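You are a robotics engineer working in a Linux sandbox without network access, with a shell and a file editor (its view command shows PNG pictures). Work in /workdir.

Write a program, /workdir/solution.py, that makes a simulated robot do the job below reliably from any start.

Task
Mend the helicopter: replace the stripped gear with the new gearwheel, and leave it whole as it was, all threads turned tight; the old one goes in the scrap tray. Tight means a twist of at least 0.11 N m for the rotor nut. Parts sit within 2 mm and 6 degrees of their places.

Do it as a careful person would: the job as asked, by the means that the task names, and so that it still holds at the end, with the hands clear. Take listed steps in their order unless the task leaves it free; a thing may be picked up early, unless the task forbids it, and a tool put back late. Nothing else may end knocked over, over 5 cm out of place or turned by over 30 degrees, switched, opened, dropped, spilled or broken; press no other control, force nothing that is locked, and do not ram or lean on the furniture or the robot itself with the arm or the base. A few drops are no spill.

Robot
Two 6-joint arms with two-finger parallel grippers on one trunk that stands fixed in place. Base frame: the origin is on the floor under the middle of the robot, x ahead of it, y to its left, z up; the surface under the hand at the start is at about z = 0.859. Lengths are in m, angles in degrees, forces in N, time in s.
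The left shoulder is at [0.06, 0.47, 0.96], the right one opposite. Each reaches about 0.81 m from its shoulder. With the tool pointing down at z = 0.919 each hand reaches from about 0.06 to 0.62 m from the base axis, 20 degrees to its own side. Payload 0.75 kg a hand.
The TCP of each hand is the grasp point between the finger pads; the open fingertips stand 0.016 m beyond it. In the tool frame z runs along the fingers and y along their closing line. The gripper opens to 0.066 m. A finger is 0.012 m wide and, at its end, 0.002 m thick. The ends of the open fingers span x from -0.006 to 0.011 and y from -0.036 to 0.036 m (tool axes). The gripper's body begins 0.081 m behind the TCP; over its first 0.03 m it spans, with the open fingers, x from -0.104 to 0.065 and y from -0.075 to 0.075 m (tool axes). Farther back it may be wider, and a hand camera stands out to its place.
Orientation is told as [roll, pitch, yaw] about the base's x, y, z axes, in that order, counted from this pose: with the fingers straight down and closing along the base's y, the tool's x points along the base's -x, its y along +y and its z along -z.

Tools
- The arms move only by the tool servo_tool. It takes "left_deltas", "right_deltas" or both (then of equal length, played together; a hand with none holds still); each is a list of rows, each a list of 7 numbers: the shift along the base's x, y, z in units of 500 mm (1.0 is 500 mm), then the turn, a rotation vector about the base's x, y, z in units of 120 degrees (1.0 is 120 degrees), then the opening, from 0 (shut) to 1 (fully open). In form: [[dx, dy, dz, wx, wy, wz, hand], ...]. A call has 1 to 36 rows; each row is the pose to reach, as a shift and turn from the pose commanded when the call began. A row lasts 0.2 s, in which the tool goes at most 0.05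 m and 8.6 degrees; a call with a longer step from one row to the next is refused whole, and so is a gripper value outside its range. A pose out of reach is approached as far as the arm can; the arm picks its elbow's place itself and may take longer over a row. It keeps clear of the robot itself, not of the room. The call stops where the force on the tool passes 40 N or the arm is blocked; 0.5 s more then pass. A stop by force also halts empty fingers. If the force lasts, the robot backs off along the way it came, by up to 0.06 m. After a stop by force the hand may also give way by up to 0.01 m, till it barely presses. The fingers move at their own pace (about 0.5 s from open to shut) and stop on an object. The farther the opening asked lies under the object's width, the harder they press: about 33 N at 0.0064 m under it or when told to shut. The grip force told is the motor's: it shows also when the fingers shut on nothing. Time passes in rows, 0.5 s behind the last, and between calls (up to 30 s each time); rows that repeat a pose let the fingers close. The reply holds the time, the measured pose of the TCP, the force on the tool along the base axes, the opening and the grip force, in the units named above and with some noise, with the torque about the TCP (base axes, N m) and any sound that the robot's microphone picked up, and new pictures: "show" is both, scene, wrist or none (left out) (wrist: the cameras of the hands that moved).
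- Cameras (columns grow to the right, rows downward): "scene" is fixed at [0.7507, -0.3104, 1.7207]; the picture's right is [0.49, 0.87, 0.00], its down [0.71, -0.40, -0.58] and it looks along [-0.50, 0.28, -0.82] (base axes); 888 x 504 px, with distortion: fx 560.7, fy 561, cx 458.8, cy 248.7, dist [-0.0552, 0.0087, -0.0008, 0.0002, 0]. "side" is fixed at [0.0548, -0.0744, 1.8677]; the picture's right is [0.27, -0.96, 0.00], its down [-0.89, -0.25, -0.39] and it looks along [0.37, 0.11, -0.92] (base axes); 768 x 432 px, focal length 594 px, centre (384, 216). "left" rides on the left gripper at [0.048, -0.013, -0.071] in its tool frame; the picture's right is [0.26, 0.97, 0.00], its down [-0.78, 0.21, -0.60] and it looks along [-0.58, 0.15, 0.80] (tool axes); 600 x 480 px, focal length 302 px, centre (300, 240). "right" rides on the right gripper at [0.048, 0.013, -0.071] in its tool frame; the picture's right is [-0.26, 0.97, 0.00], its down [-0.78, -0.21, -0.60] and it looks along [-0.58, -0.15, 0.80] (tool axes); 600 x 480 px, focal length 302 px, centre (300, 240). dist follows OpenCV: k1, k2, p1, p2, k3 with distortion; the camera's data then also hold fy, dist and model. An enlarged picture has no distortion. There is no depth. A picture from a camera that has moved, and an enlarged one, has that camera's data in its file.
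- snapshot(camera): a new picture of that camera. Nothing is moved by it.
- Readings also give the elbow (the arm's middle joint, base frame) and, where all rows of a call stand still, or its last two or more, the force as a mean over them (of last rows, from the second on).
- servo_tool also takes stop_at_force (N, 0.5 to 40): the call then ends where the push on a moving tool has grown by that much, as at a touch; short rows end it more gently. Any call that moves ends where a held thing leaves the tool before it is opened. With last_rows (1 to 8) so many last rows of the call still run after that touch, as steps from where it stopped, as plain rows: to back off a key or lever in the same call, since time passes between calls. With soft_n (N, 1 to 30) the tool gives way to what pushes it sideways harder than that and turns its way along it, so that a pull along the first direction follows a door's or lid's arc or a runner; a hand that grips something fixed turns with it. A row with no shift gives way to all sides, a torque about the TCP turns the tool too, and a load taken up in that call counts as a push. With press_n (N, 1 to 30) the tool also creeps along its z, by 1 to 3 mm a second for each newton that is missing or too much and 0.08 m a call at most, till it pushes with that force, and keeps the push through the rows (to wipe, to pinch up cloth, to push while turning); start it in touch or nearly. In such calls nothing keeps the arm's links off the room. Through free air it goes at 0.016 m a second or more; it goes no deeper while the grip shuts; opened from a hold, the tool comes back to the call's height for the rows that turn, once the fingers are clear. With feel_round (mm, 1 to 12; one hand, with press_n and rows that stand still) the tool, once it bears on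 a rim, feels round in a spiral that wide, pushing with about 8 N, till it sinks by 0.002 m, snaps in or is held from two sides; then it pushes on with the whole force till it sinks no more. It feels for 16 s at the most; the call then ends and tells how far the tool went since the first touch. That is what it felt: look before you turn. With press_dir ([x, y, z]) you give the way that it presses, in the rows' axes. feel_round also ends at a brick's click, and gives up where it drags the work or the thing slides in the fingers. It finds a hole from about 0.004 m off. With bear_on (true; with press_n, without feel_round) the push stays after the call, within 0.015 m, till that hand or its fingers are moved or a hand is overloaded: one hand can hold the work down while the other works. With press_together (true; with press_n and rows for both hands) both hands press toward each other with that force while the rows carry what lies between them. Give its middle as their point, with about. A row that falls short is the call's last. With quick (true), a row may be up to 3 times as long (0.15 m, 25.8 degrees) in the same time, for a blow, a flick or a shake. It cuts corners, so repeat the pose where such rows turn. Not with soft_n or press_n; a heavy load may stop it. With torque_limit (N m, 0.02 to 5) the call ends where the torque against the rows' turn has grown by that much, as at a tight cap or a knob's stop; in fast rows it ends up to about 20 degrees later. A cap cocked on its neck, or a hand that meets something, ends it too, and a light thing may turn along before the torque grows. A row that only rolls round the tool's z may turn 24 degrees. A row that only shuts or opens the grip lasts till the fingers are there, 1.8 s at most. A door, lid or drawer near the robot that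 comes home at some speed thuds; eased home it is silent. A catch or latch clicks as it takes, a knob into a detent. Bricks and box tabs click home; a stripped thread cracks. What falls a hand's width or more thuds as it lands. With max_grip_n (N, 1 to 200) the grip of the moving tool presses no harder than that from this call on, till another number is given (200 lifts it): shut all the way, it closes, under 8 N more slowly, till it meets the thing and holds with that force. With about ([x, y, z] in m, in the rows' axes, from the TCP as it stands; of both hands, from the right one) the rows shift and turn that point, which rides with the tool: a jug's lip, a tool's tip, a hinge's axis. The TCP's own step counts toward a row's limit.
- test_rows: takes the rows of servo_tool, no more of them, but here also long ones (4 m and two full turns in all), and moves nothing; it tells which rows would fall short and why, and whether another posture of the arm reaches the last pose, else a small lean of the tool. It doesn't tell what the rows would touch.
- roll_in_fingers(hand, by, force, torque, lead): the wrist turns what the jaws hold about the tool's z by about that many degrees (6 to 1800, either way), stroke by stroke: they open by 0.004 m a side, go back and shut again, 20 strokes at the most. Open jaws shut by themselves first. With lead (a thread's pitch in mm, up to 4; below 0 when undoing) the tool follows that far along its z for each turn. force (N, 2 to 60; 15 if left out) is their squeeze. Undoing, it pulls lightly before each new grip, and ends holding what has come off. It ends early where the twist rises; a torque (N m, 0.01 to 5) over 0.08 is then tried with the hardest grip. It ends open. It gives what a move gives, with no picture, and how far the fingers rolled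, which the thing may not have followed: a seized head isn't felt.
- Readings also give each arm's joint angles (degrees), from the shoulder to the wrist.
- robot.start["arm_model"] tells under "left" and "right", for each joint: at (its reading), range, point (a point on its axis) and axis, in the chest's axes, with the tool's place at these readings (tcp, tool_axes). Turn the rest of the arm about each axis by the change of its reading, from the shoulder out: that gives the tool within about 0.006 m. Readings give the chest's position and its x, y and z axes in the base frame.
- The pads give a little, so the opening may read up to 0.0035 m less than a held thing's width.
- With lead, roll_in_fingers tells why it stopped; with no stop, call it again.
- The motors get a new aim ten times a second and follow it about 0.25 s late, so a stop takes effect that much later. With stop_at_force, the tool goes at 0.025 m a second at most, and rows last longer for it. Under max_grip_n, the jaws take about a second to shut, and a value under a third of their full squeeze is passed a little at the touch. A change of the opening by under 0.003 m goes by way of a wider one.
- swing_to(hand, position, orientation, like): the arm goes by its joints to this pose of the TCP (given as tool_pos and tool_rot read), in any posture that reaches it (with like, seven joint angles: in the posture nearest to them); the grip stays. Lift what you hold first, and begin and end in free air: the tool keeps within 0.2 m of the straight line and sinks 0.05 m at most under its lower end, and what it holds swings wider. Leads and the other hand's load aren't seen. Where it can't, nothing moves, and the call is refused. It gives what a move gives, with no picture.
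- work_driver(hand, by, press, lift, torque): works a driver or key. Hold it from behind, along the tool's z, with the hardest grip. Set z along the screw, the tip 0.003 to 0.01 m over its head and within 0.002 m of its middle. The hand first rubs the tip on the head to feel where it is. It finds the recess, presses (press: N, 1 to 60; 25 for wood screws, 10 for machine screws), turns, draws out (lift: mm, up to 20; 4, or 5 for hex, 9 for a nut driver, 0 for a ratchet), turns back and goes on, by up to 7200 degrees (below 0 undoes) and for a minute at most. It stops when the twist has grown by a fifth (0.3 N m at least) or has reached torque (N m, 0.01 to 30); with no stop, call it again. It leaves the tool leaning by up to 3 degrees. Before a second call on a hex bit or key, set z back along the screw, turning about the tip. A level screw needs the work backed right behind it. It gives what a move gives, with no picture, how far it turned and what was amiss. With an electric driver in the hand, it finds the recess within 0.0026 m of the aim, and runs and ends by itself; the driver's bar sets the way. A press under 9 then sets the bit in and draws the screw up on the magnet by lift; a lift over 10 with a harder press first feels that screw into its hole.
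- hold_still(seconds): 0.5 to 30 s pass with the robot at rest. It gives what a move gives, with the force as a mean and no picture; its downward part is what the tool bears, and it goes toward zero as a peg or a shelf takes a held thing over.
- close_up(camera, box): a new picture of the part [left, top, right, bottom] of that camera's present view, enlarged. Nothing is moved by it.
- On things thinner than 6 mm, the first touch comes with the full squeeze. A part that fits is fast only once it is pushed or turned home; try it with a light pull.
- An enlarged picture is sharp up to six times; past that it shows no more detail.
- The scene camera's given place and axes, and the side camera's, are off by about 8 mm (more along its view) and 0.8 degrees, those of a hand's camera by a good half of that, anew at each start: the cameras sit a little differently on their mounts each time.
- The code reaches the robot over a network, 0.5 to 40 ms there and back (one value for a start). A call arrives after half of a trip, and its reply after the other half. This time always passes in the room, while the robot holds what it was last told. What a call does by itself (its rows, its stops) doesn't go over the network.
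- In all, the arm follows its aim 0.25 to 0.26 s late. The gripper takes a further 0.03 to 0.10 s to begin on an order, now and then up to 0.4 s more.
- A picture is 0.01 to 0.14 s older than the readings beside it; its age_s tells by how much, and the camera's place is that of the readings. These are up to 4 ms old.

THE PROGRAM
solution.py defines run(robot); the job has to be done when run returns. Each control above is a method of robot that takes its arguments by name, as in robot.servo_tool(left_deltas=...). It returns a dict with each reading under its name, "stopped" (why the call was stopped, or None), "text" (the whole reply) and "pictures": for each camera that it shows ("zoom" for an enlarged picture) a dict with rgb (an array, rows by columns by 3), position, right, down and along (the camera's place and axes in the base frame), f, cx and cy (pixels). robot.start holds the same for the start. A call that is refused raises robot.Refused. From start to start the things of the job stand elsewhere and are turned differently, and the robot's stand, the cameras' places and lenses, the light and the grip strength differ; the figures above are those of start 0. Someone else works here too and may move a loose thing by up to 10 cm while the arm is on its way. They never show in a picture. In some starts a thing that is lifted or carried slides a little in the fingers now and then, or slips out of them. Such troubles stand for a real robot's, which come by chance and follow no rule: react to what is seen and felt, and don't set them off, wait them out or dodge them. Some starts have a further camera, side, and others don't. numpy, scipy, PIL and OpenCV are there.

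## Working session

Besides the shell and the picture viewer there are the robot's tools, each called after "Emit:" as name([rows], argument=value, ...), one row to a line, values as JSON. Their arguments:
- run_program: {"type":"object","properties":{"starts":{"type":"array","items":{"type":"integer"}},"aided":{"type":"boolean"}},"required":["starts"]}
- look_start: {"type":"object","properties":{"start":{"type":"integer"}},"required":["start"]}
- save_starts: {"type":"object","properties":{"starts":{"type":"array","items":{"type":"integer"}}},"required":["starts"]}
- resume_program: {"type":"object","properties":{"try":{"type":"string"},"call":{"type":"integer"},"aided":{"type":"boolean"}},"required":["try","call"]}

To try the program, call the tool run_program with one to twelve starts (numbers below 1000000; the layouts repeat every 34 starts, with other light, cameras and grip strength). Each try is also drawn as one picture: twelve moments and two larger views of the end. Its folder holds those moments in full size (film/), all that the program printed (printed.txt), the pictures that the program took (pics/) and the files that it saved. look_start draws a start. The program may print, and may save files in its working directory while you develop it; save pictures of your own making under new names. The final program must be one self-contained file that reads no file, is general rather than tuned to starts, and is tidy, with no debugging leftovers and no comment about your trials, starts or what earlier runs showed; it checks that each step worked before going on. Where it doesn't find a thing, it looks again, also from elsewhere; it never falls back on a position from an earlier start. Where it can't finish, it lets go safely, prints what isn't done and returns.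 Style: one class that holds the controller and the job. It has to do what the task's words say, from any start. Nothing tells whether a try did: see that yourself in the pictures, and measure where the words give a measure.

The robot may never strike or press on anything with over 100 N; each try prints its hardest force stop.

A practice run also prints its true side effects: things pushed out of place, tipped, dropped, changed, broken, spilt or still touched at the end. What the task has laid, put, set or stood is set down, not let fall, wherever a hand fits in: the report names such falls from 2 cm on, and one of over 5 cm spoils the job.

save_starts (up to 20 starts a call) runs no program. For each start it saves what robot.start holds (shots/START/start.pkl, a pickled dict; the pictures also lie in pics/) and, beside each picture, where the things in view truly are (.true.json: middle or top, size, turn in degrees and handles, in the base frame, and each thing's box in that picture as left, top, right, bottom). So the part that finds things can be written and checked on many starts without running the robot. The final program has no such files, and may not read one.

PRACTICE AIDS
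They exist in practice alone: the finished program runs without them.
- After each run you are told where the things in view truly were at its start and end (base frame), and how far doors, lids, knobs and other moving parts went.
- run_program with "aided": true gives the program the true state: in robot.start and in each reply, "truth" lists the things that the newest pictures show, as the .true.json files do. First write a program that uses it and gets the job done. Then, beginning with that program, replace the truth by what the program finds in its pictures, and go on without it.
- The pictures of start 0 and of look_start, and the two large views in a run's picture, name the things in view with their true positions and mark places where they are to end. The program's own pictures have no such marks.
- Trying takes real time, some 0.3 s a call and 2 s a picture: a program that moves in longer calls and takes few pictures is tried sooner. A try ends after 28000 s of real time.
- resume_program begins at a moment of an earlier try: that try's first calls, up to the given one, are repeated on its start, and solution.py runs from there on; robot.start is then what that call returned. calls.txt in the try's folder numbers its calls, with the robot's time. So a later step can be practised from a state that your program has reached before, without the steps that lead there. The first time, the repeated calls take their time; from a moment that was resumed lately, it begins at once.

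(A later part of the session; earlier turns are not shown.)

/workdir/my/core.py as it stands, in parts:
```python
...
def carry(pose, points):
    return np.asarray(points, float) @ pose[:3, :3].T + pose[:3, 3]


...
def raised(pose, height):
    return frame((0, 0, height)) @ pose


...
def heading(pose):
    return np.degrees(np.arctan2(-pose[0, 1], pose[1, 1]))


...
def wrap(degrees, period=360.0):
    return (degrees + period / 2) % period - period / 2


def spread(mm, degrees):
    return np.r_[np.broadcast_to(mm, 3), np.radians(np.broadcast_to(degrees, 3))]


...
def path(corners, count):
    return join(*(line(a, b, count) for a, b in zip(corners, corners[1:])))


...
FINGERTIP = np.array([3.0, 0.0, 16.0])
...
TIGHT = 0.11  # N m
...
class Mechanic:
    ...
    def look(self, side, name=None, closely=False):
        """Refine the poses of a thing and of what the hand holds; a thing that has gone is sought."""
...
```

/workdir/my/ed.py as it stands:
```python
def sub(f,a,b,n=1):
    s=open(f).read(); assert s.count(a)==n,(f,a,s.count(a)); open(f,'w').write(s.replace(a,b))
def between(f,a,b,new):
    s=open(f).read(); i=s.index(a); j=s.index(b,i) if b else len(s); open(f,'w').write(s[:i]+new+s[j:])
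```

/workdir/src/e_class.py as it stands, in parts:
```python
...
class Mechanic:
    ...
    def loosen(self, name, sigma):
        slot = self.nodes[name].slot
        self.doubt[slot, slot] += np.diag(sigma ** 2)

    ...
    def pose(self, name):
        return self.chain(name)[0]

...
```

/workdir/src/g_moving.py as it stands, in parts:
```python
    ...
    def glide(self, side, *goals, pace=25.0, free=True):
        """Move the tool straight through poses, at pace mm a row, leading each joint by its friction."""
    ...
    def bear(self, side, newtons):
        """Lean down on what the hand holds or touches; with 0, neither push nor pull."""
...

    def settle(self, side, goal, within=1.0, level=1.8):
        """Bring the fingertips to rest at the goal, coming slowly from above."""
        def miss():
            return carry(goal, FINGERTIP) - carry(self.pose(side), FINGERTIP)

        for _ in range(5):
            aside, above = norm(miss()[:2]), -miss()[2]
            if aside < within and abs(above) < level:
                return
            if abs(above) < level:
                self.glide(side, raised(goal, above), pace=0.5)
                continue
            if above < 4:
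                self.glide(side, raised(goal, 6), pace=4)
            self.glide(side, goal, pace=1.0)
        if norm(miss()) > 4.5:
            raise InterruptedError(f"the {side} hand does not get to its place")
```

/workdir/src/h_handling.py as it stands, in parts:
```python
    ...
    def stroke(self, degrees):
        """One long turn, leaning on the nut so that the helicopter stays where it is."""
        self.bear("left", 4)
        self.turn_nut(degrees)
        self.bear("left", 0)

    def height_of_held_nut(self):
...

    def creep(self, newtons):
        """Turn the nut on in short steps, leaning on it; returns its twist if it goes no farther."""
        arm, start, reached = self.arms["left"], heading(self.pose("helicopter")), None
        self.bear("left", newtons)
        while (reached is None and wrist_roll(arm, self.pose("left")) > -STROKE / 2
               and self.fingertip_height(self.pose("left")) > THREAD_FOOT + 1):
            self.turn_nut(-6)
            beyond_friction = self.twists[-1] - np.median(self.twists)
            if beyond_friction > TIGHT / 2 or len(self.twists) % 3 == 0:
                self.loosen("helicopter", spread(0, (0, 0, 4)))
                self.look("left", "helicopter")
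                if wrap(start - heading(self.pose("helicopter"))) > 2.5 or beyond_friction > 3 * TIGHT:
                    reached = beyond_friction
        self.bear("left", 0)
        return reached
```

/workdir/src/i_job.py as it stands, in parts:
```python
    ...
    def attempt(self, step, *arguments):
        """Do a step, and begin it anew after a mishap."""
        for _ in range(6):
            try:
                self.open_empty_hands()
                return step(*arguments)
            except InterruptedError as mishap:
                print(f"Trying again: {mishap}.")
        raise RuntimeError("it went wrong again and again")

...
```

```bash
cd /workdir && python3 - <<'EOF'
import sys; sys.path.insert(0,'my')
from ed import *
between('src/h_handling.py','            beyond_friction = ','        self.bear("left", 0)\n        return reached','''            felt = np.mean(self.twists[-2:]) - np.median(self.twists)
            if felt > 1.7 * TIGHT or ((felt > TIGHT / 2 or len(self.twists) % 4 == 0) and self.dragged(start)):
                reached = felt
''')
sub('src/h_handling.py','''    def creep(self, newtons):
        """Turn the nut on in short steps, leaning on it; returns its twist if it goes no farther."""
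''','''    def dragged(self, degrees):
        """Whether the helicopter has turned with the nut, away from a heading."""
        self.loosen("helicopter", spread(0, (0, 0, 4)))
        self.look("left", "helicopter")
        return wrap(degrees - heading(self.pose("helicopter"))) > 2.5

    def creep(self, newtons):
        """Turn the nut on in short steps, leaning on it; once it resists, returns the twist beyond friction."""
''')
between('src/g_moving.py','    def settle(',None,'''    def settle(self, side, goal, within=1.0, level=1.8):
        """Bring the fingertips to rest at the goal, coming slowly from above."""
        for lenience in (1, 1, 1, 1.2, 1.5, 2, 2.5, 3):
            miss = carry(self.pose(side), FINGERTIP) - carry(goal, FINGERTIP)
            aside, above = norm(miss[:2]), miss[2]
            if aside < within * lenience and abs(above) < level + lenience - 1:
                return
            if abs(above) < level:
                self.glide(side, raised(goal, above), pace=0.5)
                continue
            if above < 4:
                self.glide(side, raised(goal, 6), pace=4)
            self.glide(side, goal, pace=1.0)
        raise InterruptedError(f"the {side} hand does not get to its place")
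''')
sub('src/i_job.py','for _ in range(6):','for _ in range(10):')
EOF
bash my/build.sh
```

```text
(no output)
```

Emit:
run_program(starts=[101,102,103,104,105,106,107,108,109,110,111,112], aided=true)

```text
start 101: the program ran to its end; ended at 718 s after 362 calls; force stops 0; side effects: heli bridge is still touched; picture: runs/021_start101/film.png
truly, at the start (base frame, m): gearwheel middle [0.424, 0.419, 0.876], turned -55.0 degrees; bearing bridge middle [0.398, 0.17, 0.945], turned -90.0 degrees; swashplate middle [0.398, 0.17, 0.961], turned -90.0 degrees; rotor head middle [0.398, 0.17, 0.985], turned -90.0 degrees; rotor nut middle [0.398, 0.17, 1.006], turned -90.0 degrees; stripped gear middle [0.398, 0.17, 0.928], turned -90.0 degrees; scrap tray top [0.363, -0.215, 0.872], turned -90.0 degrees; model helicopter middle [0.398, 0.092, 0.938], turned -90.0 degrees; scrap tray middle [0.363, -0.215, 0.881], turned -90.0 degrees; nut driver middle [0.555, 0.32, 0.877], turned 180.0 degrees; speed controller board middle [0.59, 0.19, 0.882], turned -90.0 degrees; brass wool ball middle [0.57, 0.01, 0.888], turned -90.0 degrees
truly, at the end (base frame, m): gearwheel middle [0.396, 0.169, 0.928], turned -89.0 degrees; bearing bridge middle [0.156, 0.209, 0.84], turned -79.0 degrees; swashplate middle [0.32, 0.304, 0.877], turned -5.0 degrees; rotor head middle [0.383, 0.653, 0.883], turned 89.0 degrees; rotor nut middle [0.305, 0.421, 0.874], turned 67.0 degrees; stripped gear middle [0.366, -0.214, 0.88], turned -151.0 degrees; scrap tray top [0.363, -0.215, 0.872], turned -90.0 degrees; white battery plug middle [0.557, 0.61, 0.872], turned 179.0 degrees; white battery minus lead middle [0.559, 0.683, 0.872]; white battery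 plus lead middle [0.566, 0.683, 0.872]; blue battery plug middle [0.61, 0.56, 0.872], turned 1.0 degrees; blue battery plus lead middle [0.603, 0.487, 0.872]; flight battery middle [0.558, 0.779, 0.883], turned -91.0 degrees; blue battery minus lead middle [0.611, 0.487, 0.872]; nut driver middle [0.555, 0.32, 0.877], turned 180.0 degrees; orange battery plug middle [0.631, 0.65, 0.872], turned -178.0 degrees
truly, parts that move: pitch stick turns from 0 (shut) to 27 (open) degrees: -0 at the start, -0 to -0 on the way, -0 at the end; tape measure hook slides from 0 (shut) to 50 (open) mm: -0 at the start, -0 to -0 on the way, -0 at the end; throttle stick turns from -27 (shut) to 27 (open) degrees: -27 at the start, -27 to -27 on the way, -27 at the end; temperature dial turns from 0 (shut) to 240 (open) degrees: 0 at the start, 0 to 0 on the way, 0 at the end; fume fan switch turns from -12 (shut) to 12 (open) degrees: -12 at the start, -12 to -12 on the way, -12 at the end
298 MISHAP mount bridge the bridge slipped out of the fingers
Trying again: the bridge slipped out of the fingers.
306 MISHAP mount bridge the bridge was not where it had been
Trying again: the bridge was not where it had been.
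311 MISHAP mount bridge the bridge was not where it had been
Trying again: the bridge was not where it had been.
318 MISHAP mount bridge the bridge was not where it had been
Trying again: the bridge was not where it had been.
325 MISHAP mount bridge the bridge was not where it had been
Trying again: the bridge was not where it had been.
332 MISHAP mount bridge the bridge was not where it had been
Trying again: the bridge was not where it had been.
339 MISHAP mount bridge the bridge was not where it had been
Trying again: the bridge was not where it had been.
346 MISHAP mount bridge the bridge was not where it had been
Trying again: the bridge was not where it had been.
353 MISHAP mount bridge the bridge was not where it had been
Trying again: the bridge was not where it had been.
360 MISHAP mount bridge the bridge was not where it had been
Trying again: the bridge was not where it had been.
Stopped: it went wrong again and again. Not done: mount the bridge; mount the swashplate; mount the rotor head; start the nut; tighten the nut; see that all parts sit right.

start 102: the program ran to its end; ended at 1035 s after 583 calls; force stops 0; side effects: none; picture: runs/021_start102/film.png
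truly, at the start (base frame, m): gearwheel middle [0.348, 0.279, 0.876], turned -93.0 degrees; bearing bridge middle [0.448, 0.12, 0.945], turned -90.0 degrees; swashplate middle [0.448, 0.12, 0.961], turned -90.0 degrees; rotor head middle [0.448, 0.12, 0.985], turned -90.0 degrees; rotor nut middle [0.448, 0.12, 1.006], turned -90.0 degrees; stripped gear middle [0.448, 0.12, 0.928], turned -90.0 degrees; scrap tray top [0.413, -0.265, 0.872], turned -90.0 degrees; model helicopter middle [0.448, 0.042, 0.938], turned -90.0 degrees; scrap tray middle [0.413, -0.265, 0.881], turned -90.0 degrees; nut driver middle [0.605, 0.27, 0.877], turned 180.0 degrees
truly, at the end (base frame, m): gearwheel middle [0.436, 0.133, 0.928], turned -93.0 degrees; bearing bridge middle [0.436, 0.133, 0.945], turned -93.0 degrees; swashplate middle [0.436, 0.133, 0.961], turned -93.0 degrees; rotor head middle [0.436, 0.133, 0.985], turned -93.0 degrees; rotor nut middle [0.436, 0.133, 1.006], turned 109.0 degrees; stripped gear middle [0.417, -0.264, 0.88], turned -150.0 degrees; scrap tray top [0.413, -0.265, 0.872], turned -90.0 degrees; scrap tray middle [0.413, -0.265, 0.881], turned -90.0 degrees
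truly, parts that move: pitch stick turns from 0 (shut) to 27 (open) degrees: -0 at the start, -0 to -0 on the way, -0 at the end; roll gimbal turns from 0 (shut) to 25 (open) degrees: 0 at the start, 0 to 0 on the way, 0 at the end; tape measure hook slides from 0 (shut) to 50 (open) mm: -0 at the start, -0 to -0 on the way, -0 at the end; rear left motor turns from 0 (shut) to 360 (open) degrees: -0 at the start, -0 to -0 on the way, -0 at the end; temperature dial turns from 0 (shut) to 240 (open) degrees: 0 at the start, 0 to 0 on the way, 0 at the end; throttle stick turns from -27 (shut) to 27 (open) degrees: -27 at the start, -27 to -27 on the way, -27 at the end; transmitter power switch turns from -12 (shut) to 12 (open) degrees: -12 at the start, -12 to -12 on the way, -12 at the end; yaw gimbal turns from 0 (shut) to 25 (open) degrees: 0 at the start, 0 to 0 on the way, 0 at the end
The nut is tight at about 0.16 N m.
The helicopter is mended.

start 103: the program ran to its end; ended at 1052 s after 594 calls; force stops 0; side effects: none; picture: runs/021_start103/film.png
truly, at the start (base frame, m): gearwheel middle [0.45, 0.387, 0.876], turned -20.0 degrees; bearing bridge middle [0.398, 0.12, 0.945], turned -90.0 degrees; swashplate middle [0.398, 0.12, 0.961], turned -90.0 degrees; rotor head middle [0.398, 0.12, 0.985], turned -90.0 degrees; rotor nut middle [0.398, 0.12, 1.006], turned -90.0 degrees; stripped gear middle [0.398, 0.12, 0.928], turned -90.0 degrees; scrap tray top [0.363, -0.265, 0.872], turned -90.0 degrees; model helicopter middle [0.398, 0.042, 0.938], turned -90.0 degrees; scrap tray middle [0.363, -0.265, 0.881], turned -90.0 degrees; nut driver middle [0.555, 0.27, 0.877], turned 180.0 degrees; flight battery middle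 [0.615, 0.341, 0.883], turned 91.0 degrees; speed controller board middle [0.59, 0.14, 0.882], turned -90.0 degrees; blue battery plus lead middle [0.603, 0.437, 0.872]; blue battery minus lead middle [0.611, 0.437, 0.872]
truly, at the end (base frame, m): gearwheel middle [0.394, 0.12, 0.928], turned -32.0 degrees; bearing bridge middle [0.394, 0.12, 0.945], turned -92.0 degrees; swashplate middle [0.394, 0.12, 0.961], turned -93.0 degrees; rotor head middle [0.394, 0.12, 0.985], turned -93.0 degrees; rotor nut middle [0.394, 0.12, 1.006], turned 84.0 degrees; stripped gear middle [0.361, -0.266, 0.88], turned -121.0 degrees; scrap tray top [0.363, -0.265, 0.872], turned -90.0 degrees; white battery plug middle [0.557, 0.56, 0.872], turned 179.0 degrees; white battery minus lead middle [0.559, 0.633, 0.872]; white battery plus lead middle [0.566, 0.633, 0.872]; scrap tray middle [0.363, -0.265, 0.881], turned -90.0 degrees; blue battery plus lead middle [0.603, 0.437, 0.872]; blue battery minus lead middle [0.611, 0.437, 0.872]
truly, parts that move: pitch stick turns from 0 (shut) to 27 (open) degrees: -0 at the start, -0 to -0 on the way, -0 at the end; roll gimbal turns from 0 (shut) to 25 (open) degrees: 0 at the start, 0 to 0 on the way, 0 at the end; throttle stick turns from -27 (shut) to 27 (open) degrees: -27 at the start, -27 to -27 on the way, -27 at the end; tape measure hook slides from 0 (shut) to 50 (open) mm: -0 at the start, -0 to -0 on the way, -0 at the end; temperature dial turns from 0 (shut) to 240 (open) degrees: 0 at the start, 0 to 0 on the way, 0 at the end; charge current dial turns from 0 (shut) to 240 (open) degrees: 0 at the start, 0 to 0 on the way, 0 at the end; fume fan switch turns from -12 (shut) to 12 (open) degrees: -12 at the start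, -12 to -12 on the way, -12 at the end; fan rotor turns from 0 (shut) to 360 (open) degrees: 0 at the start, 0 to 0 on the way, 0 at the end
297 MISHAP mount bridge the bridge was not where it had been
Trying again: the bridge was not where it had been.
The nut is tight at about 0.22 N m.
The helicopter is mended.

start 104: the program ran to its end; ended at 1110 s after 620 calls; force stops 0; side effects: none; picture: runs/021_start104/film.png
truly, at the start (base frame, m): gearwheel middle [0.278, 0.238, 0.876], turned 64.0 degrees; bearing bridge middle [0.398, 0.07, 0.945], turned -90.0 degrees; swashplate middle [0.398, 0.07, 0.961], turned -90.0 degrees; rotor head middle [0.398, 0.07, 0.985], turned -90.0 degrees; rotor nut middle [0.398, 0.07, 1.006], turned -90.0 degrees; stripped gear middle [0.398, 0.07, 0.928], turned -90.0 degrees; scrap tray top [0.363, -0.315, 0.872], turned -90.0 degrees; model helicopter middle [0.398, -0.008, 0.938], turned -90.0 degrees; scrap tray middle [0.363, -0.315, 0.881], turned -90.0 degrees; nut driver middle [0.555, 0.22, 0.877], turned 180.0 degrees; speed controller board middle [0.59, 0.09, 0.882], turned -90.0 degrees; flight battery middle [0.615, 0.291, 0.883], turned 91.0 degrees; blue battery plus lead middle [0.603, 0.387, 0.872]
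truly, at the end (base frame, m): gearwheel middle [0.382, 0.085, 0.928], turned 85.0 degrees; bearing bridge middle [0.382, 0.085, 0.945], turned -95.0 degrees; swashplate middle [0.382, 0.086, 0.961], turned -95.0 degrees; rotor head middle [0.382, 0.085, 0.985], turned -95.0 degrees; rotor nut middle [0.382, 0.086, 1.006], turned 120.0 degrees; stripped gear middle [0.369, -0.319, 0.88], turned -149.0 degrees; scrap tray top [0.363, -0.315, 0.872], turned -90.0 degrees; scrap tray middle [0.363, -0.315, 0.881], turned -90.0 degrees
truly, parts that move: pitch stick turns from 0 (shut) to 27 (open) degrees: -0 at the start, -0 to -0 on the way, -0 at the end; roll gimbal turns from 0 (shut) to 25 (open) degrees: 0 at the start, 0 to 0 on the way, 0 at the end; throttle stick turns from -27 (shut) to 27 (open) degrees: -27 at the start, -27 to -27 on the way, -27 at the end; tape measure hook slides from 0 (shut) to 50 (open) mm: -0 at the start, -0 to -0 on the way, -0 at the end; rear left motor turns from 0 (shut) to 360 (open) degrees: -0 at the start, -0 to -0 on the way, -0 at the end; temperature dial turns from 0 (shut) to 240 (open) degrees: 0 at the start, 0 to 0 on the way, 0 at the end; transmitter power switch turns from -12 (shut) to 12 (open) degrees: -12 at the start, -12 to -12 on the way, -12 at the end; yaw gimbal turns from 0 (shut) to 25 (open) degrees: 0 at the start, 0 to 0 on the way, 0 at the end
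The nut is tight at about 0.22 N m.
The helicopter is mended.

start 105: the program ran to its end; ended at 319 s after 182 calls; force stops 0; side effects: none; picture: runs/021_start105/film.png
truly, at the start (base frame, m): gearwheel middle [0.318, 0.236, 0.876], turned 133.0 degrees; bearing bridge middle [0.448, 0.12, 0.945], turned -90.0 degrees; swashplate middle [0.448, 0.12, 0.961], turned -90.0 degrees; rotor head middle [0.448, 0.12, 0.985], turned -90.0 degrees; rotor nut middle [0.448, 0.12, 1.006], turned -90.0 degrees; stripped gear middle [0.448, 0.12, 0.928], turned -90.0 degrees; scrap tray top [0.413, -0.265, 0.872], turned -90.0 degrees; model helicopter middle [0.448, 0.042, 0.938], turned -90.0 degrees; scrap tray middle [0.413, -0.265, 0.881], turned -90.0 degrees; nut driver middle [0.605, 0.27, 0.877], turned 180.0 degrees
truly, at the end (base frame, m): gearwheel middle [0.318, 0.236, 0.876], turned 133.0 degrees; bearing bridge middle [0.441, 0.127, 0.945], turned -86.0 degrees; swashplate middle [0.441, 0.127, 0.961], turned -86.0 degrees; rotor head middle [0.595, 0.161, 0.884], turned -81.0 degrees; rotor nut middle [0.534, 0.324, 0.874], turned 2.0 degrees; stripped gear middle [0.441, 0.127, 0.928], turned -86.0 degrees; scrap tray top [0.413, -0.265, 0.872], turned -90.0 degrees; white battery plug middle [0.607, 0.56, 0.872], turned 179.0 degrees; white battery minus lead middle [0.609, 0.633, 0.872]; white battery plus lead middle [0.616, 0.633, 0.872]; scrap tray middle [0.413, -0.265, 0.881], turned -90.0 degrees
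truly, parts that move: pitch stick turns from 0 (shut) to 27 (open) degrees: -0 at the start, -0 to -0 on the way, -0 at the end; roll gimbal turns from 0 (shut) to 25 (open) degrees: 0 at the start, 0 to 0 on the way, 0 at the end; tape measure hook slides from 0 (shut) to 50 (open) mm: -0 at the start, -0 to -0 on the way, -0 at the end; rear left motor turns from 0 (shut) to 360 (open) degrees: -0 at the start, -0 to -0 on the way, -0 at the end; temperature dial turns from 0 (shut) to 240 (open) degrees: 0 at the start, 0 to 0 on the way, 0 at the end; throttle stick turns from -27 (shut) to 27 (open) degrees: -27 at the start, -27 to -27 on the way, -27 at the end; transmitter power switch turns from -12 (shut) to 12 (open) degrees: -12 at the start, -12 to -12 on the way, -12 at the end
172 MISHAP lay_aside rotor head the rotor head slipped out of the fingers
Trying again: the rotor head slipped out of the fingers.
180 MISHAP lay_aside rotor head the rotor head was not where it had been
Trying again: the rotor head was not where it had been.
180 MISHAP lay_aside rotor head the rotor head is out of reach
Stopped: the rotor head is out of reach. Not done: lay the rotor head aside; lay the swashplate aside; lay the bridge aside; lay the old gear aside; bring the right hand; put the old gear in the scrap tray; mount the new gear; mount the bridge; mount the swashplate; mount the rotor head; start the nut; tighten the nut; see that all parts sit right.

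start 106: the program ran to its end; ended at 1065 s after 586 calls; force stops 0; side effects: none; picture: runs/021_start106/film.png
truly, at the start (base frame, m): gearwheel middle [0.36, 0.47, 0.876], turned 41.0 degrees; bearing bridge middle [0.448, 0.27, 0.945], turned -90.0 degrees; swashplate middle [0.448, 0.27, 0.961], turned -90.0 degrees; rotor head middle [0.448, 0.27, 0.985], turned -90.0 degrees; rotor nut middle [0.448, 0.27, 1.006], turned -90.0 degrees; stripped gear middle [0.448, 0.27, 0.928], turned -90.0 degrees; scrap tray top [0.413, -0.115, 0.872], turned -90.0 degrees; model helicopter middle [0.448, 0.192, 0.938], turned -90.0 degrees; nut driver middle [0.605, 0.42, 0.877], turned 180.0 degrees; speed controller board middle [0.64, 0.29, 0.882], turned -90.0 degrees
truly, at the end (base frame, m): gearwheel middle [0.445, 0.274, 0.928], turned 30.0 degrees; bearing bridge middle [0.444, 0.274, 0.945], turned -90.0 degrees; swashplate middle [0.445, 0.274, 0.961], turned -91.0 degrees; rotor head middle [0.445, 0.274, 0.985], turned -91.0 degrees; rotor nut middle [0.445, 0.274, 1.006], turned 104.0 degrees; stripped gear middle [0.416, -0.113, 0.88], turned -148.0 degrees; scrap tray top [0.413, -0.115, 0.872], turned -90.0 degrees; model helicopter middle [0.444, 0.196, 0.938], turned -90.0 degrees; nut driver middle [0.605, 0.42, 0.877], turned 180.0 degrees; white battery plug middle [0.607, 0.71, 0.872], turned 179.0 degrees
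truly, parts that move: temperature dial turns from 0 (shut) to 240 (open) degrees: 0 at the start, 0 to 0 on the way, 0 at the end; pitch stick turns from 0 (shut) to 27 (open) degrees: -0 at the start, -0 to -0 on the way, -0 at the end; soldering station switch turns from -12 (shut) to 12 (open) degrees: -12 at the start, -12 to -12 on the way, -12 at the end; tape measure hook slides from 0 (shut) to 50 (open) mm: -0 at the start, -0 to -0 on the way, -0 at the end; roll gimbal turns from 0 (shut) to 25 (open) degrees: 0 at the start, 0 to 0 on the way, 0 at the end; throttle stick turns from -27 (shut) to 27 (open) degrees: -27 at the start, -27 to -27 on the way, -27 at the end; transmitter power switch turns from -12 (shut) to 12 (open) degrees: -12 at the start, -12 to -12 on the way, -12 at the end; fume fan switch turns from -12 (shut) to 12 (open) degrees: -12 at the start, -12 to -12 on the way, -12 at the end
The nut is tight at about 0.24 N m.
The helicopter is mended.

start 107: the program ran to its end; ended at 998 s after 572 calls; force stops 0; side effects: none; picture: runs/021_start107/film.png
truly, at the start (base frame, m): gearwheel middle [0.441, 0.499, 0.876], turned -55.0 degrees; bearing bridge middle [0.448, 0.27, 0.945], turned -90.0 degrees; swashplate middle [0.448, 0.27, 0.961], turned -90.0 degrees; rotor head middle [0.448, 0.27, 0.985], turned -90.0 degrees; rotor nut middle [0.448, 0.27, 1.006], turned -90.0 degrees; stripped gear middle [0.448, 0.27, 0.928], turned -90.0 degrees; scrap tray top [0.413, -0.115, 0.872], turned -90.0 degrees; model helicopter middle [0.448, 0.192, 0.938], turned -90.0 degrees; nut driver middle [0.605, 0.42, 0.877], turned 180.0 degrees; speed controller board middle [0.64, 0.29, 0.882], turned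 -90.0 degrees
truly, at the end (base frame, m): gearwheel middle [0.446, 0.268, 0.928], turned -92.0 degrees; bearing bridge middle [0.447, 0.268, 0.945], turned -92.0 degrees; swashplate middle [0.446, 0.268, 0.961], turned -92.0 degrees; rotor head middle [0.446, 0.268, 0.985], turned -92.0 degrees; rotor nut middle [0.446, 0.268, 1.006], turned 65.0 degrees; stripped gear middle [0.413, -0.115, 0.88], turned -150.0 degrees; scrap tray top [0.413, -0.115, 0.872], turned -90.0 degrees; model helicopter middle [0.444, 0.19, 0.938], turned -92.0 degrees; white battery plug middle [0.607, 0.71, 0.872], turned 179.0 degrees; nut driver middle [0.605, 0.42, 0.877], turned 180.0 degrees; blue battery plus lead middle [0.653, 0.587, 0.872]; blue battery minus lead middle [0.661, 0.587, 0.872]
truly, parts that move: temperature dial turns from 0 (shut) to 240 (open) degrees: 0 at the start, 0 to 0 on the way, 0 at the end; pitch stick turns from 0 (shut) to 27 (open) degrees: -0 at the start, -0 to -0 on the way, -0 at the end; tape measure hook slides from 0 (shut) to 50 (open) mm: -0 at the start, -0 to -0 on the way, -0 at the end; throttle stick turns from -27 (shut) to 27 (open) degrees: -27 at the start, -27 to -27 on the way, -27 at the end; roll gimbal turns from 0 (shut) to 25 (open) degrees: 0 at the start, 0 to 0 on the way, 0 at the end; transmitter power switch turns from -12 (shut) to 12 (open) degrees: -12 at the start, -12 to -12 on the way, -12 at the end; fume fan switch turns from -12 (shut) to 12 (open) degrees: -12 at the start, -12 to -12 on the way, -12 at the end; fan rotor turns from 0 (shut) to 360 (open) degrees: 0 at the start, 0 to 0 on the way, 0 at the end
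The nut is tight at about 0.20 N m.
The helicopter is mended.

start 108: the program ran to its end; ended at 1095 s after 607 calls; force stops 0; side effects: none; picture: runs/021_start108/film.png
truly, at the start (base frame, m): gearwheel middle [0.282, 0.431, 0.876], turned 80.0 degrees; bearing bridge middle [0.398, 0.22, 0.945], turned -90.0 degrees; swashplate middle [0.398, 0.22, 0.961], turned -90.0 degrees; rotor head middle [0.398, 0.22, 0.985], turned -90.0 degrees; rotor nut middle [0.398, 0.22, 1.006], turned -90.0 degrees; stripped gear middle [0.398, 0.22, 0.928], turned -90.0 degrees; scrap tray top [0.363, -0.165, 0.872], turned -90.0 degrees; model helicopter middle [0.398, 0.142, 0.938], turned -90.0 degrees; nut driver middle [0.555, 0.37, 0.877], turned 180.0 degrees; flight battery middle [0.615, 0.441, 0.883], turned 91.0 degrees; blue battery plus lead middle [0.603, 0.537, 0.872]; blue battery minus lead middle [0.611, 0.537, 0.872]; white battery plug middle [0.557, 0.66, 0.872], turned 179.0 degrees; blue battery plug middle [0.61, 0.61, 0.872], turned 1.0 degrees; throttle stick middle [0.707, 0.494, 0.925], turned to -27.0 degrees (shut -27.0, open 27.0); scrap tray middle [0.363, -0.165, 0.881], turned -90.0 degrees
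truly, at the end (base frame, m): gearwheel middle [0.393, 0.225, 0.928], turned 13.0 degrees; bearing bridge middle [0.393, 0.225, 0.945], turned -105.0 degrees; swashplate middle [0.393, 0.225, 0.961], turned -106.0 degrees; rotor head middle [0.393, 0.225, 0.985], turned -106.0 degrees; rotor nut middle [0.393, 0.225, 1.006], turned -175.0 degrees; stripped gear middle [0.363, -0.163, 0.88], turned -90.0 degrees; scrap tray top [0.363, -0.165, 0.872], turned -90.0 degrees; white battery plug middle [0.557, 0.66, 0.872], turned 179.0 degrees; white battery minus lead middle [0.559, 0.733, 0.872]; blue battery plus lead middle [0.603, 0.537, 0.872]; white battery plus lead middle [0.566, 0.733, 0.872]; blue battery plug middle [0.61, 0.61, 0.872], turned 1.0 degrees; nut driver middle [0.555, 0.37, 0.877], turned 180.0 degrees; blue battery minus lead middle [0.611, 0.537, 0.872]; flight battery middle [0.615, 0.441, 0.883], turned 91.0 degrees; model helicopter middle [0.372, 0.15, 0.938], turned -106.0 degrees
truly, parts that move: throttle stick turns from -27 (shut) to 27 (open) degrees: -27 at the start, -27 to -27 on the way, -27 at the end; pitch stick turns from 0 (shut) to 27 (open) degrees: -0 at the start, -0 to -0 on the way, -0 at the end; tape measure hook slides from 0 (shut) to 50 (open) mm: -0 at the start, -0 to -0 on the way, -0 at the end; temperature dial turns from 0 (shut) to 240 (open) degrees: 0 at the start, 0 to 0 on the way, 0 at the end; transmitter power switch turns from -12 (shut) to 12 (open) degrees: -12 at the start, -12 to -12 on the way, -12 at the end; yaw gimbal turns from 0 (shut) to 25 (open) degrees: 0 at the start, 0 to 0 on the way, 0 at the end; roll gimbal turns from 0 (shut) to 25 (open) degrees: 0 at the start, 0 to 0 on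 the way, 0 at the end; top steel drawer cabinet drawer slides from 0 (shut) to 315 (open) mm: 0 at the start, 0 to 0 on the way, 0 at the end
248 MISHAP scrap_old_gear  the old gear was not where it had been
Trying again: the old gear was not where it had been.
The nut is tight at about 0.21 N m.
The helicopter is mended.

start 109: the program ran to its end; ended at 715 s after 347 calls; force stops 17, the hardest at 46 N; side effects: heli gear old is still touched; heli bridge is still touched; picture: runs/021_start109/film.png
truly, at the start (base frame, m): gearwheel middle [0.333, 0.234, 0.876], turned 158.0 degrees; bearing bridge middle [0.448, 0.12, 0.945], turned -90.0 degrees; swashplate middle [0.448, 0.12, 0.961], turned -90.0 degrees; rotor head middle [0.448, 0.12, 0.985], turned -90.0 degrees; rotor nut middle [0.448, 0.12, 1.006], turned -90.0 degrees; stripped gear middle [0.448, 0.12, 0.928], turned -90.0 degrees; scrap tray top [0.413, -0.265, 0.872], turned -90.0 degrees; model helicopter middle [0.448, 0.042, 0.938], turned -90.0 degrees; scrap tray middle [0.413, -0.265, 0.881], turned -90.0 degrees; nut driver middle [0.605, 0.27, 0.877], turned 180.0 degrees
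truly, at the end (base frame, m): gearwheel middle [0.333, 0.234, 0.876], turned 158.0 degrees; bearing bridge middle [0.293, 0.584, 1.147], turned 25.0 degrees; swashplate middle [0.377, 0.321, 0.877], turned 2.0 degrees; rotor head middle [0.439, 0.464, 0.883], turned -88.0 degrees; rotor nut middle [0.538, 0.347, 0.874], turned 7.0 degrees; stripped gear middle [0.291, 0.583, 1.131], turned 2.0 degrees; scrap tray top [0.413, -0.265, 0.872], turned -90.0 degrees; white battery plug middle [0.607, 0.56, 0.872], turned 179.0 degrees; white battery minus lead middle [0.609, 0.633, 0.872]; white battery plus lead middle [0.616, 0.633, 0.872]; flight battery middle [0.608, 0.729, 0.883], turned -91.0 degrees; scrap tray middle [0.413, -0.265, 0.881], turned -90.0 degrees
truly, parts that move: pitch stick turns from 0 (shut) to 27 (open) degrees: -0 at the start, -0 to -0 on the way, -0 at the end; roll gimbal turns from 0 (shut) to 25 (open) degrees: 0 at the start, 0 to 0 on the way, 0 at the end; tape measure hook slides from 0 (shut) to 50 (open) mm: -0 at the start, -0 to -0 on the way, -0 at the end; rear left motor turns from 0 (shut) to 360 (open) degrees: -0 at the start, -0 to -0 on the way, -0 at the end; temperature dial turns from 0 (shut) to 240 (open) degrees: 0 at the start, 0 to 0 on the way, 0 at the end; throttle stick turns from -27 (shut) to 27 (open) degrees: -27 at the start, -27 to -27 on the way, -27 at the end; transmitter power switch turns from -12 (shut) to 12 (open) degrees: -12 at the start, -12 to -12 on the way, -12 at the end; yaw gimbal turns from 0 (shut) to 25 (open) degrees: 0 at the start, 0 to 0 on the way, 0 at the end
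he measured one.
308 MISHAP unload left the left arm stopped: stopped in row 11 (left hand): the force on the tool passed its limit at 44 N (the readings are from after the stop); the commanded pose is now the measured one
Trying again: the left arm stopped: stopped in row 11 (left hand): the force on the tool passed its limit at 44 N (the readings are from after the stop); the commanded pose is now the measured one.
315 MISHAP unload left the left arm stopped: stopped in row 11 (left hand): the force on the tool passed its limit at 42 N (the readings are from after the stop); the commanded pose is now the measured one
Trying again: the left arm stopped: stopped in row 11 (left hand): the force on the tool passed its limit at 42 N (the readings are from after the stop); the commanded pose is now the measured one.
322 MISHAP unload left the left arm stopped: stopped in row 11 (left hand): the force on the tool passed its limit at 42 N (the readings are from after the stop); the commanded pose is now the measured one
Trying again: the left arm stopped: stopped in row 11 (left hand): the force on the tool passed its limit at 42 N (the readings are from after the stop); the commanded pose is now the measured one.
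329 MISHAP unload left the left arm stopped: stopped in row 11 (left hand): the force on the tool passed its limit at 44 N (the readings are from after the stop); the commanded pose is now the measured one
Trying again: the left arm stopped: stopped in row 11 (left hand): the force on the tool passed its limit at 44 N (the readings are from after the stop); the commanded pose is now the measured one.
336 MISHAP unload left the left arm stopped: stopped in row 11 (left hand): the force on the tool passed its limit at 41 N (the readings are from after the stop); the commanded pose is now the measured one
Trying again: the left arm stopped: stopped in row 11 (left hand): the force on the tool passed its limit at 41 N (the readings are from after the stop); the commanded pose is now the measured one.
343 MISHAP unload left the left arm stopped: stopped in row 11 (left hand): the force on the tool passed its limit at 43 N (the readings are from after the stop); the commanded pose is now the measured one
Trying again: the left arm stopped: stopped in row 11 (left hand): the force on the tool passed its limit at 43 N (the readings are from after the stop); the commanded pose is now the measured one.
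The left hand is not clear: it went wrong again and again.

start 110: the program ran to its end; ended at 469 s after 246 calls; force stops 0; side effects: none; picture: runs/021_start110/film.png
truly, at the start (base frame, m): gearwheel middle [0.371, 0.293, 0.876], turned -142.0 degrees; bearing bridge middle [0.398, 0.07, 0.945], turned -90.0 degrees; swashplate middle [0.398, 0.07, 0.961], turned -90.0 degrees; rotor head middle [0.398, 0.07, 0.985], turned -90.0 degrees; rotor nut middle [0.398, 0.07, 1.006], turned -90.0 degrees; stripped gear middle [0.398, 0.07, 0.928], turned -90.0 degrees; scrap tray top [0.363, -0.315, 0.872], turned -90.0 degrees; model helicopter middle [0.398, -0.008, 0.938], turned -90.0 degrees; scrap tray middle [0.363, -0.315, 0.881], turned -90.0 degrees; nut driver middle [0.555, 0.22, 0.877], turned 180.0 degrees; speed controller board middle [0.59, 0.09, 0.882], turned -90.0 degrees; flight battery middle [0.615, 0.291, 0.883], turned 91.0 degrees
truly, at the end (base frame, m): gearwheel middle [0.371, 0.293, 0.876], turned -142.0 degrees; bearing bridge middle [0.32, 0.408, 0.875], turned -92.0 degrees; swashplate middle [0.325, 0.211, 0.877], turned -2.0 degrees; rotor head middle [0.427, 0.529, 0.883], turned 87.0 degrees; rotor nut middle [0.486, 0.302, 0.874], turned -1.0 degrees; stripped gear middle [0.623, 0.188, 0.876], turned -61.0 degrees; scrap tray top [0.363, -0.315, 0.872], turned -90.0 degrees; scrap tray middle [0.363, -0.315, 0.881], turned -90.0 degrees
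truly, parts that move: pitch stick turns from 0 (shut) to 27 (open) degrees: -0 at the start, -0 to -0 on the way, -0 at the end; temperature dial turns from 0 (shut) to 240 (open) degrees: 0 at the start, 0 to 0 on the way, 0 at the end; throttle stick turns from -27 (shut) to 27 (open) degrees: -27 at the start, -27 to -27 on the way, -27 at the end; tape measure hook slides from 0 (shut) to 50 (open) mm: -0 at the start, -0 to -0 on the way, -0 at the end; rear left motor turns from 0 (shut) to 360 (open) degrees: -0 at the start, -0 to -0 on the way, -0 at the end; transmitter power switch turns from -12 (shut) to 12 (open) degrees: -12 at the start, -12 to -12 on the way, -12 at the end; yaw gimbal turns from 0 (shut) to 25 (open) degrees: 0 at the start, 0 to 0 on the way, 0 at the end; soldering station switch turns from -12 (shut) to 12 (open) degrees: -12 at the start, -12 to -12 on the way, -12 at the end
244 MISHAP scrap_old_gear  the old gear is out of reach
Stopped: the old gear is out of reach. Not done: put the old gear in the scrap tray; mount the new gear; mount the bridge; mount the swashplate; mount the rotor head; start the nut; tighten the nut; see that all parts sit right.

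start 111: the program ran to its end; ended at 1184 s after 685 calls; force stops 0; side effects: none; picture: runs/021_start111/film.png
truly, at the start (base frame, m): gearwheel middle [0.431, 0.344, 0.876], turned 110.0 degrees; bearing bridge middle [0.398, 0.07, 0.945], turned -90.0 degrees; swashplate middle [0.398, 0.07, 0.961], turned -90.0 degrees; rotor head middle [0.398, 0.07, 0.985], turned -90.0 degrees; rotor nut middle [0.398, 0.07, 1.006], turned -90.0 degrees; stripped gear middle [0.398, 0.07, 0.928], turned -90.0 degrees; scrap tray top [0.363, -0.315, 0.872], turned -90.0 degrees; model helicopter middle [0.398, -0.008, 0.938], turned -90.0 degrees; scrap tray middle [0.363, -0.315, 0.881], turned -90.0 degrees; nut driver middle [0.555, 0.22, 0.877], turned 180.0 degrees; speed controller board middle [0.59, 0.09, 0.882], turned -90.0 degrees
truly, at the end (base frame, m): gearwheel middle [0.38, 0.101, 0.928], turned 93.0 degrees; bearing bridge middle [0.381, 0.101, 0.945], turned -86.0 degrees; swashplate middle [0.38, 0.101, 0.961], turned -87.0 degrees; rotor head middle [0.38, 0.101, 0.985], turned -86.0 degrees; rotor nut middle [0.38, 0.101, 1.006], turned 136.0 degrees; stripped gear middle [0.365, -0.316, 0.88], turned -151.0 degrees; scrap tray top [0.363, -0.315, 0.872], turned -90.0 degrees; white battery minus lead middle [0.559, 0.583, 0.872]; white battery plug middle [0.557, 0.51, 0.872], turned 179.0 degrees; white battery plus lead middle [0.566, 0.583, 0.872]; flight battery middle [0.558, 0.679, 0.883], turned -91.0 degrees; scrap tray middle [0.363, -0.315, 0.881], turned -90.0 degrees; tape measure hook middle [0.517, 0.834, 0.881], slid to -0.0 (shut 0.0, open 0.05); blue battery plug middle [0.61, 0.46, 0.872],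 turned 1.0 degrees; orange battery plug middle [0.631, 0.55, 0.872], turned -178.0 degrees; orange battery minus lead middle [0.629, 0.623, 0.872]
truly, parts that move: tape measure hook slides from 0 (shut) to 50 (open) mm: -0 at the start, -0 to -0 on the way, -0 at the end; pitch stick turns from 0 (shut) to 27 (open) degrees: -0 at the start, -0 to -0 on the way, -0 at the end; roll gimbal turns from 0 (shut) to 25 (open) degrees: 0 at the start, 0 to 0 on the way, 0 at the end; rear left motor turns from 0 (shut) to 360 (open) degrees: -0 at the start, -0 to -0 on the way, -0 at the end; temperature dial turns from 0 (shut) to 240 (open) degrees: 0 at the start, 0 to 0 on the way, 0 at the end; throttle stick turns from -27 (shut) to 27 (open) degrees: -27 at the start, -27 to -27 on the way, -27 at the end; soldering station switch turns from -12 (shut) to 12 (open) degrees: -12 at the start, -12 to -12 on the way, -12 at the end; fume fan switch turns from -12 (shut) to 12 (open) degrees: -12 at the start, -12 to -12 on the way, -12 at the end
The nut is tight at about 0.19 N m.
The helicopter is mended.

start 112: the program ran to its end; ended at 1097 s after 618 calls; force stops 0; side effects: none; picture: runs/021_start112/film.png
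truly, at the start (base frame, m): gearwheel middle [0.322, 0.199, 0.876], turned 179.0 degrees; bearing bridge middle [0.448, 0.12, 0.945], turned -90.0 degrees; swashplate middle [0.448, 0.12, 0.961], turned -90.0 degrees; rotor head middle [0.448, 0.12, 0.985], turned -90.0 degrees; rotor nut middle [0.448, 0.12, 1.006], turned -90.0 degrees; stripped gear middle [0.448, 0.12, 0.928], turned -90.0 degrees; scrap tray top [0.413, -0.265, 0.872], turned -90.0 degrees; model helicopter middle [0.448, 0.042, 0.938], turned -90.0 degrees; scrap tray middle [0.413, -0.265, 0.881], turned -90.0 degrees; nut driver middle [0.605, 0.27, 0.877], turned 180.0 degrees; speed controller board middle [0.64, 0.14, 0.882], turned -90.0 degrees
truly, at the end (base frame, m): gearwheel middle [0.434, 0.13, 0.928], turned -154.0 degrees; bearing bridge middle [0.434, 0.13, 0.945], turned -94.0 degrees; swashplate middle [0.434, 0.13, 0.961], turned -95.0 degrees; rotor head middle [0.434, 0.13, 0.985], turned -95.0 degrees; rotor nut middle [0.434, 0.13, 1.006], turned 65.0 degrees; stripped gear middle [0.415, -0.266, 0.88], turned -149.0 degrees; scrap tray top [0.413, -0.265, 0.872], turned -90.0 degrees; white battery plug middle [0.607, 0.56, 0.872], turned 179.0 degrees; white battery minus lead middle [0.609, 0.633, 0.872]; white battery plus lead middle [0.616, 0.633, 0.872]; flight battery middle [0.608, 0.729, 0.883], turned -91.0 degrees; scrap tray middle [0.413, -0.265, 0.881], turned -90.0 degrees
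truly, parts that move: pitch stick turns from 0 (shut) to 27 (open) degrees: -0 at the start, -0 to -0 on the way, -0 at the end; roll gimbal turns from 0 (shut) to 25 (open) degrees: 0 at the start, 0 to 0 on the way, 0 at the end; tape measure hook slides from 0 (shut) to 50 (open) mm: -0 at the start, -0 to -0 on the way, -0 at the end; rear left motor turns from 0 (shut) to 360 (open) degrees: -0 at the start, -0 to -0 on the way, -0 at the end; temperature dial turns from 0 (shut) to 240 (open) degrees: 0 at the start, 0 to 0 on the way, 0 at the end; throttle stick turns from -27 (shut) to 27 (open) degrees: -27 at the start, -27 to -27 on the way, -27 at the end; transmitter power switch turns from -12 (shut) to 12 (open) degrees: -12 at the start, -12 to -12 on the way, -12 at the end; yaw gimbal turns from 0 (shut) to 25 (open) degrees: 0 at the start, 0 to 0 on the way, 0 at the end
The nut is tight at about 0.26 N m.
The helicopter is mended.
```

```bash
cd /workdir && echo ==101; grep -n -B9 -A9 "bridge slipped" runs/021_start101/trace.txt | cut -d- -f2- | cut -c1-175; echo ==105; grep -B7 -A8 "head slipped" runs/021_start105/trace.txt | cut -c1-175; echo ==110; sed -n '/STEP lay_aside old gear/,$p' runs/021_start110/trace.txt | grep -v "helicopter in\|fingers" | cut -c1-175
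```

```text
==101
288   see#74 bridge in None True [0.66] [296.9 217.3 868. ] h 1.0 t 0.0 [0.292, 0.212, 0.875] -90.0 0
290   see#75 bridge in None True [0.51] [296.8 216.9 868.1] h 1.2 t 0.0 [0.292, 0.212, 0.875] -90.0 0
291   settle 0 [ 0.2 -0.2 -0.7]
292   shut tip [-104.18   42.42    1.39] yaw -88.7 tilt 0.2 F [0.4, -0.8, 6.0] Tz -0.05 w 19.6 g 22.7 
293   push miss [-0.1  0.4 -0.2] foot [-104.2   43.     7.7] h -0.2 tip [-104.2    42.87    9.24] yaw -88.5 tilt 0.2 F [0.6, 1.3, -5.3] Tz -0.1 w 19.6 g 22.9 
294   push miss [-0.3  0.2 -0.7] foot [-104.5   42.7   29.2] h -0.1 tip [-104.51   42.58   30.7 ] yaw -88.5 tilt 0.5 F [0.2, -1.4, -4.1] Tz 0.05 w 19.6 g 22.8 
295   see#76 bridge in left True [0.56] [ 3.2  0.1 17.5] h -89.8 t 179.7 [0.292, 0.212, 0.904] -90.0 0
297 STOPPED stopped in row 11 (left hand): the held thing left the tool; the commanded pose is now the measured one
297 TEXT ['heard: thud']
188:298 MISHAP mount bridge the bridge slipped out of the fingers
299 grip ('left', 'bridge') (-90, 20)
301   push miss [ 0.3 -0.3 -0. ] tip [-96.01  38.29 171.3 ] yaw -88.4 tilt 0.6 F [5.2, -4.3, 1.6] Tz -0.06 w 36.1 g 0.0 
304   see#78 bridge in None False [-0.0, 0.24] [305.6 213.7 868.1] h 1.3 t 0.0 [0.156, 0.209, 0.84] -79.0 0
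306   see#79 bridge in None True [-0.0, 0.21, 0.36, 0.03, 0.22] [205.  209.4 868.3] h 1.0 t 0.0 [0.156, 0.209, 0.84] -79.0 0
306 MISHAP mount bridge the bridge was not where it had been
306 grip ('left', 'bridge') (-90, 0)
309   see#80 bridge in None False [0.11, 0.28] [205.  209.4 868.3] h 1.0 t 0.0 [0.156, 0.209, 0.84] -79.0 0
311   see#81 bridge in None True [-0.01, 0.2, 0.54] [159.9 218.5 867.4] h 12.0 t 0.0 [0.156, 0.209, 0.84] -79.0 0
311 MISHAP mount bridge the bridge was not where it had been
==105
166   shut tip [ -0.35   0.94 116.18] yaw -85.7 tilt 0.1 F [-1.1, 2.2, 0.2] Tz -0.02 w 17.3 g 22.9 
167   push miss [ 0.2  0.2 -1.7] foot [ -0.1   0.3 108.3] h 0.1 tip [ -0.15   1.2  122.49] yaw -85.7 tilt 0.3 F [-8.5, 7.8, -5.3] Tz 0.08 w 17.3 g 22.1 
168   push miss [-0.2 -0.2 -0.7] foot [ -0.6  -0.2 148.3] h 0.0 tip [ -0.62   0.72 162.41] yaw -85.7 tilt 0.1 F [-10.8, 10.0, -6.2] Tz 0.13 w 17.3 g 22.7 
169   see#30 rotor head in left True [0.66] [ 2.2 -0.2 30.1] h -90.4 t 179.5 [0.442, 0.127, 1.031] -86.0 0
169   see#30 helicopter in None True [0.51] [441.2 128.9 868. ] h 4.4 t 0.0 [0.447, 0.049, 0.938] -86.0 0
170 spot ('left', 'rotor head') [ 27. 333.] 5
171 STOPPED stopped in row 8 (left hand): the held thing left the tool; the commanded pose is now the measured one
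172 MISHAP lay_aside rotor head the rotor head slipped out of the fingers
173 grip ('left', 'rotor head') (-90, 0)
175   push miss [ 0.1 -0.1  0.1] tip [  3.87  56.85 187.25] yaw -85.9 tilt 0.2 F [-8.3, 6.3, -5.6] Tz -0.03 w 33.9 g 0.0 
178   see#32 rotor head in None False [0.09, 0.27, 0.27] [439.8 185.2 868.1] h 4.2 t 0.0 [0.595, 0.161, 0.884] -81.0 174
180   see#33 rotor head in None True [0.05, 0.13, 0.13, 0.38, 0.01] [598.5 162.9 867.3] h 11.2 t 0.0 [0.595, 0.161, 0.884] -81.0 174
180 MISHAP lay_aside rotor head the rotor head was not where it had been
180 MISHAP lay_aside rotor head the rotor head is out of reach
180 STEP unload left t=308
180 STEP rest left t=308
==110
207 STEP lay_aside old gear t=380
207 grip ('left', 'old gear') (310, 18)
210   see#46 old gear in helicopter True [0.55] [ 0.2 -0.2 52. ] h -0.1 t 0.1 [0.397, 0.076, 0.928] -92.0 0
212   see#47 old gear in helicopter True [0.42, 0.42, 0.42] [ 0.2 -0.2 51.9] h 0.1 t 0.2 [0.397, 0.076, 0.928] -92.0 0
216   settle 3 [-0.2  0.7 -1.6]
217   shut tip [ 0.41  0.27 61.77] yaw -50.1 tilt 18.0 F [0.0, 0.3, 6.0] Tz -0.06 w 18.8 g 24.7 
218   push miss [-0.5 -0.3  0.2] foot [ 0.  -0.3 60.2] h 0.2 tip [-0.07 -0.1  70.02] yaw -50.0 tilt 18.1 F [-0.6, -0.5, -4.4] Tz -0.1 w 18.8 g 25.1 
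219   push miss [ 0.5 -0.  -0.3] foot [  1.    0.4 148.7] h -0.3 tip [  0.94   0.46 158.58] yaw -50.4 tilt 18.0 F [-4.9, 4.4, -2.2] Tz 0.08 w 18.8 g 25.2 
220   see#48 old gear in left True [0.33, 0.33] [ 5.4 -0.1 25.1] h -46.2 t 162.1 [0.399, 0.077, 1.025] -91.0 1
221 spot ('left', 'old gear') [224. 120.] 27
224   see#50 old gear in left True [0.23, 0.42] [ 6.   0.1 25.1] h -51.4 t 162.9 [0.623, 0.191, 0.892] -56.0 0
225   push miss [-0.9 -1.9  3.4] foot [222.9 118.2   0.6] h 30.0 tip [222.98 118.05  10.17] yaw -25.4 tilt 17.4 F [-4.9, 1.9, 4.1] Tz 0.1 w 18.7 g 25.1 
229   see#51 old gear in None True [0.52] [620.8 173.2 867.9] h 27.1 t 0.0 [0.623, 0.188, 0.876] -61.0 0
229 STEP call_right_hand  t=429
242 STEP scrap_old_gear  t=458
244   see#57 scrap tray in None True [0.48] [ 368.5 -319.9  867.2] h 0.0 t 0.0 [0.363, -0.315, 0.881] -90.0 0
244 MISHAP scrap_old_gear  the old gear is out of reach
244 STEP unload left t=463
244 STEP rest left t=463
245 STEP unload right t=465
245 STEP rest right t=465
```

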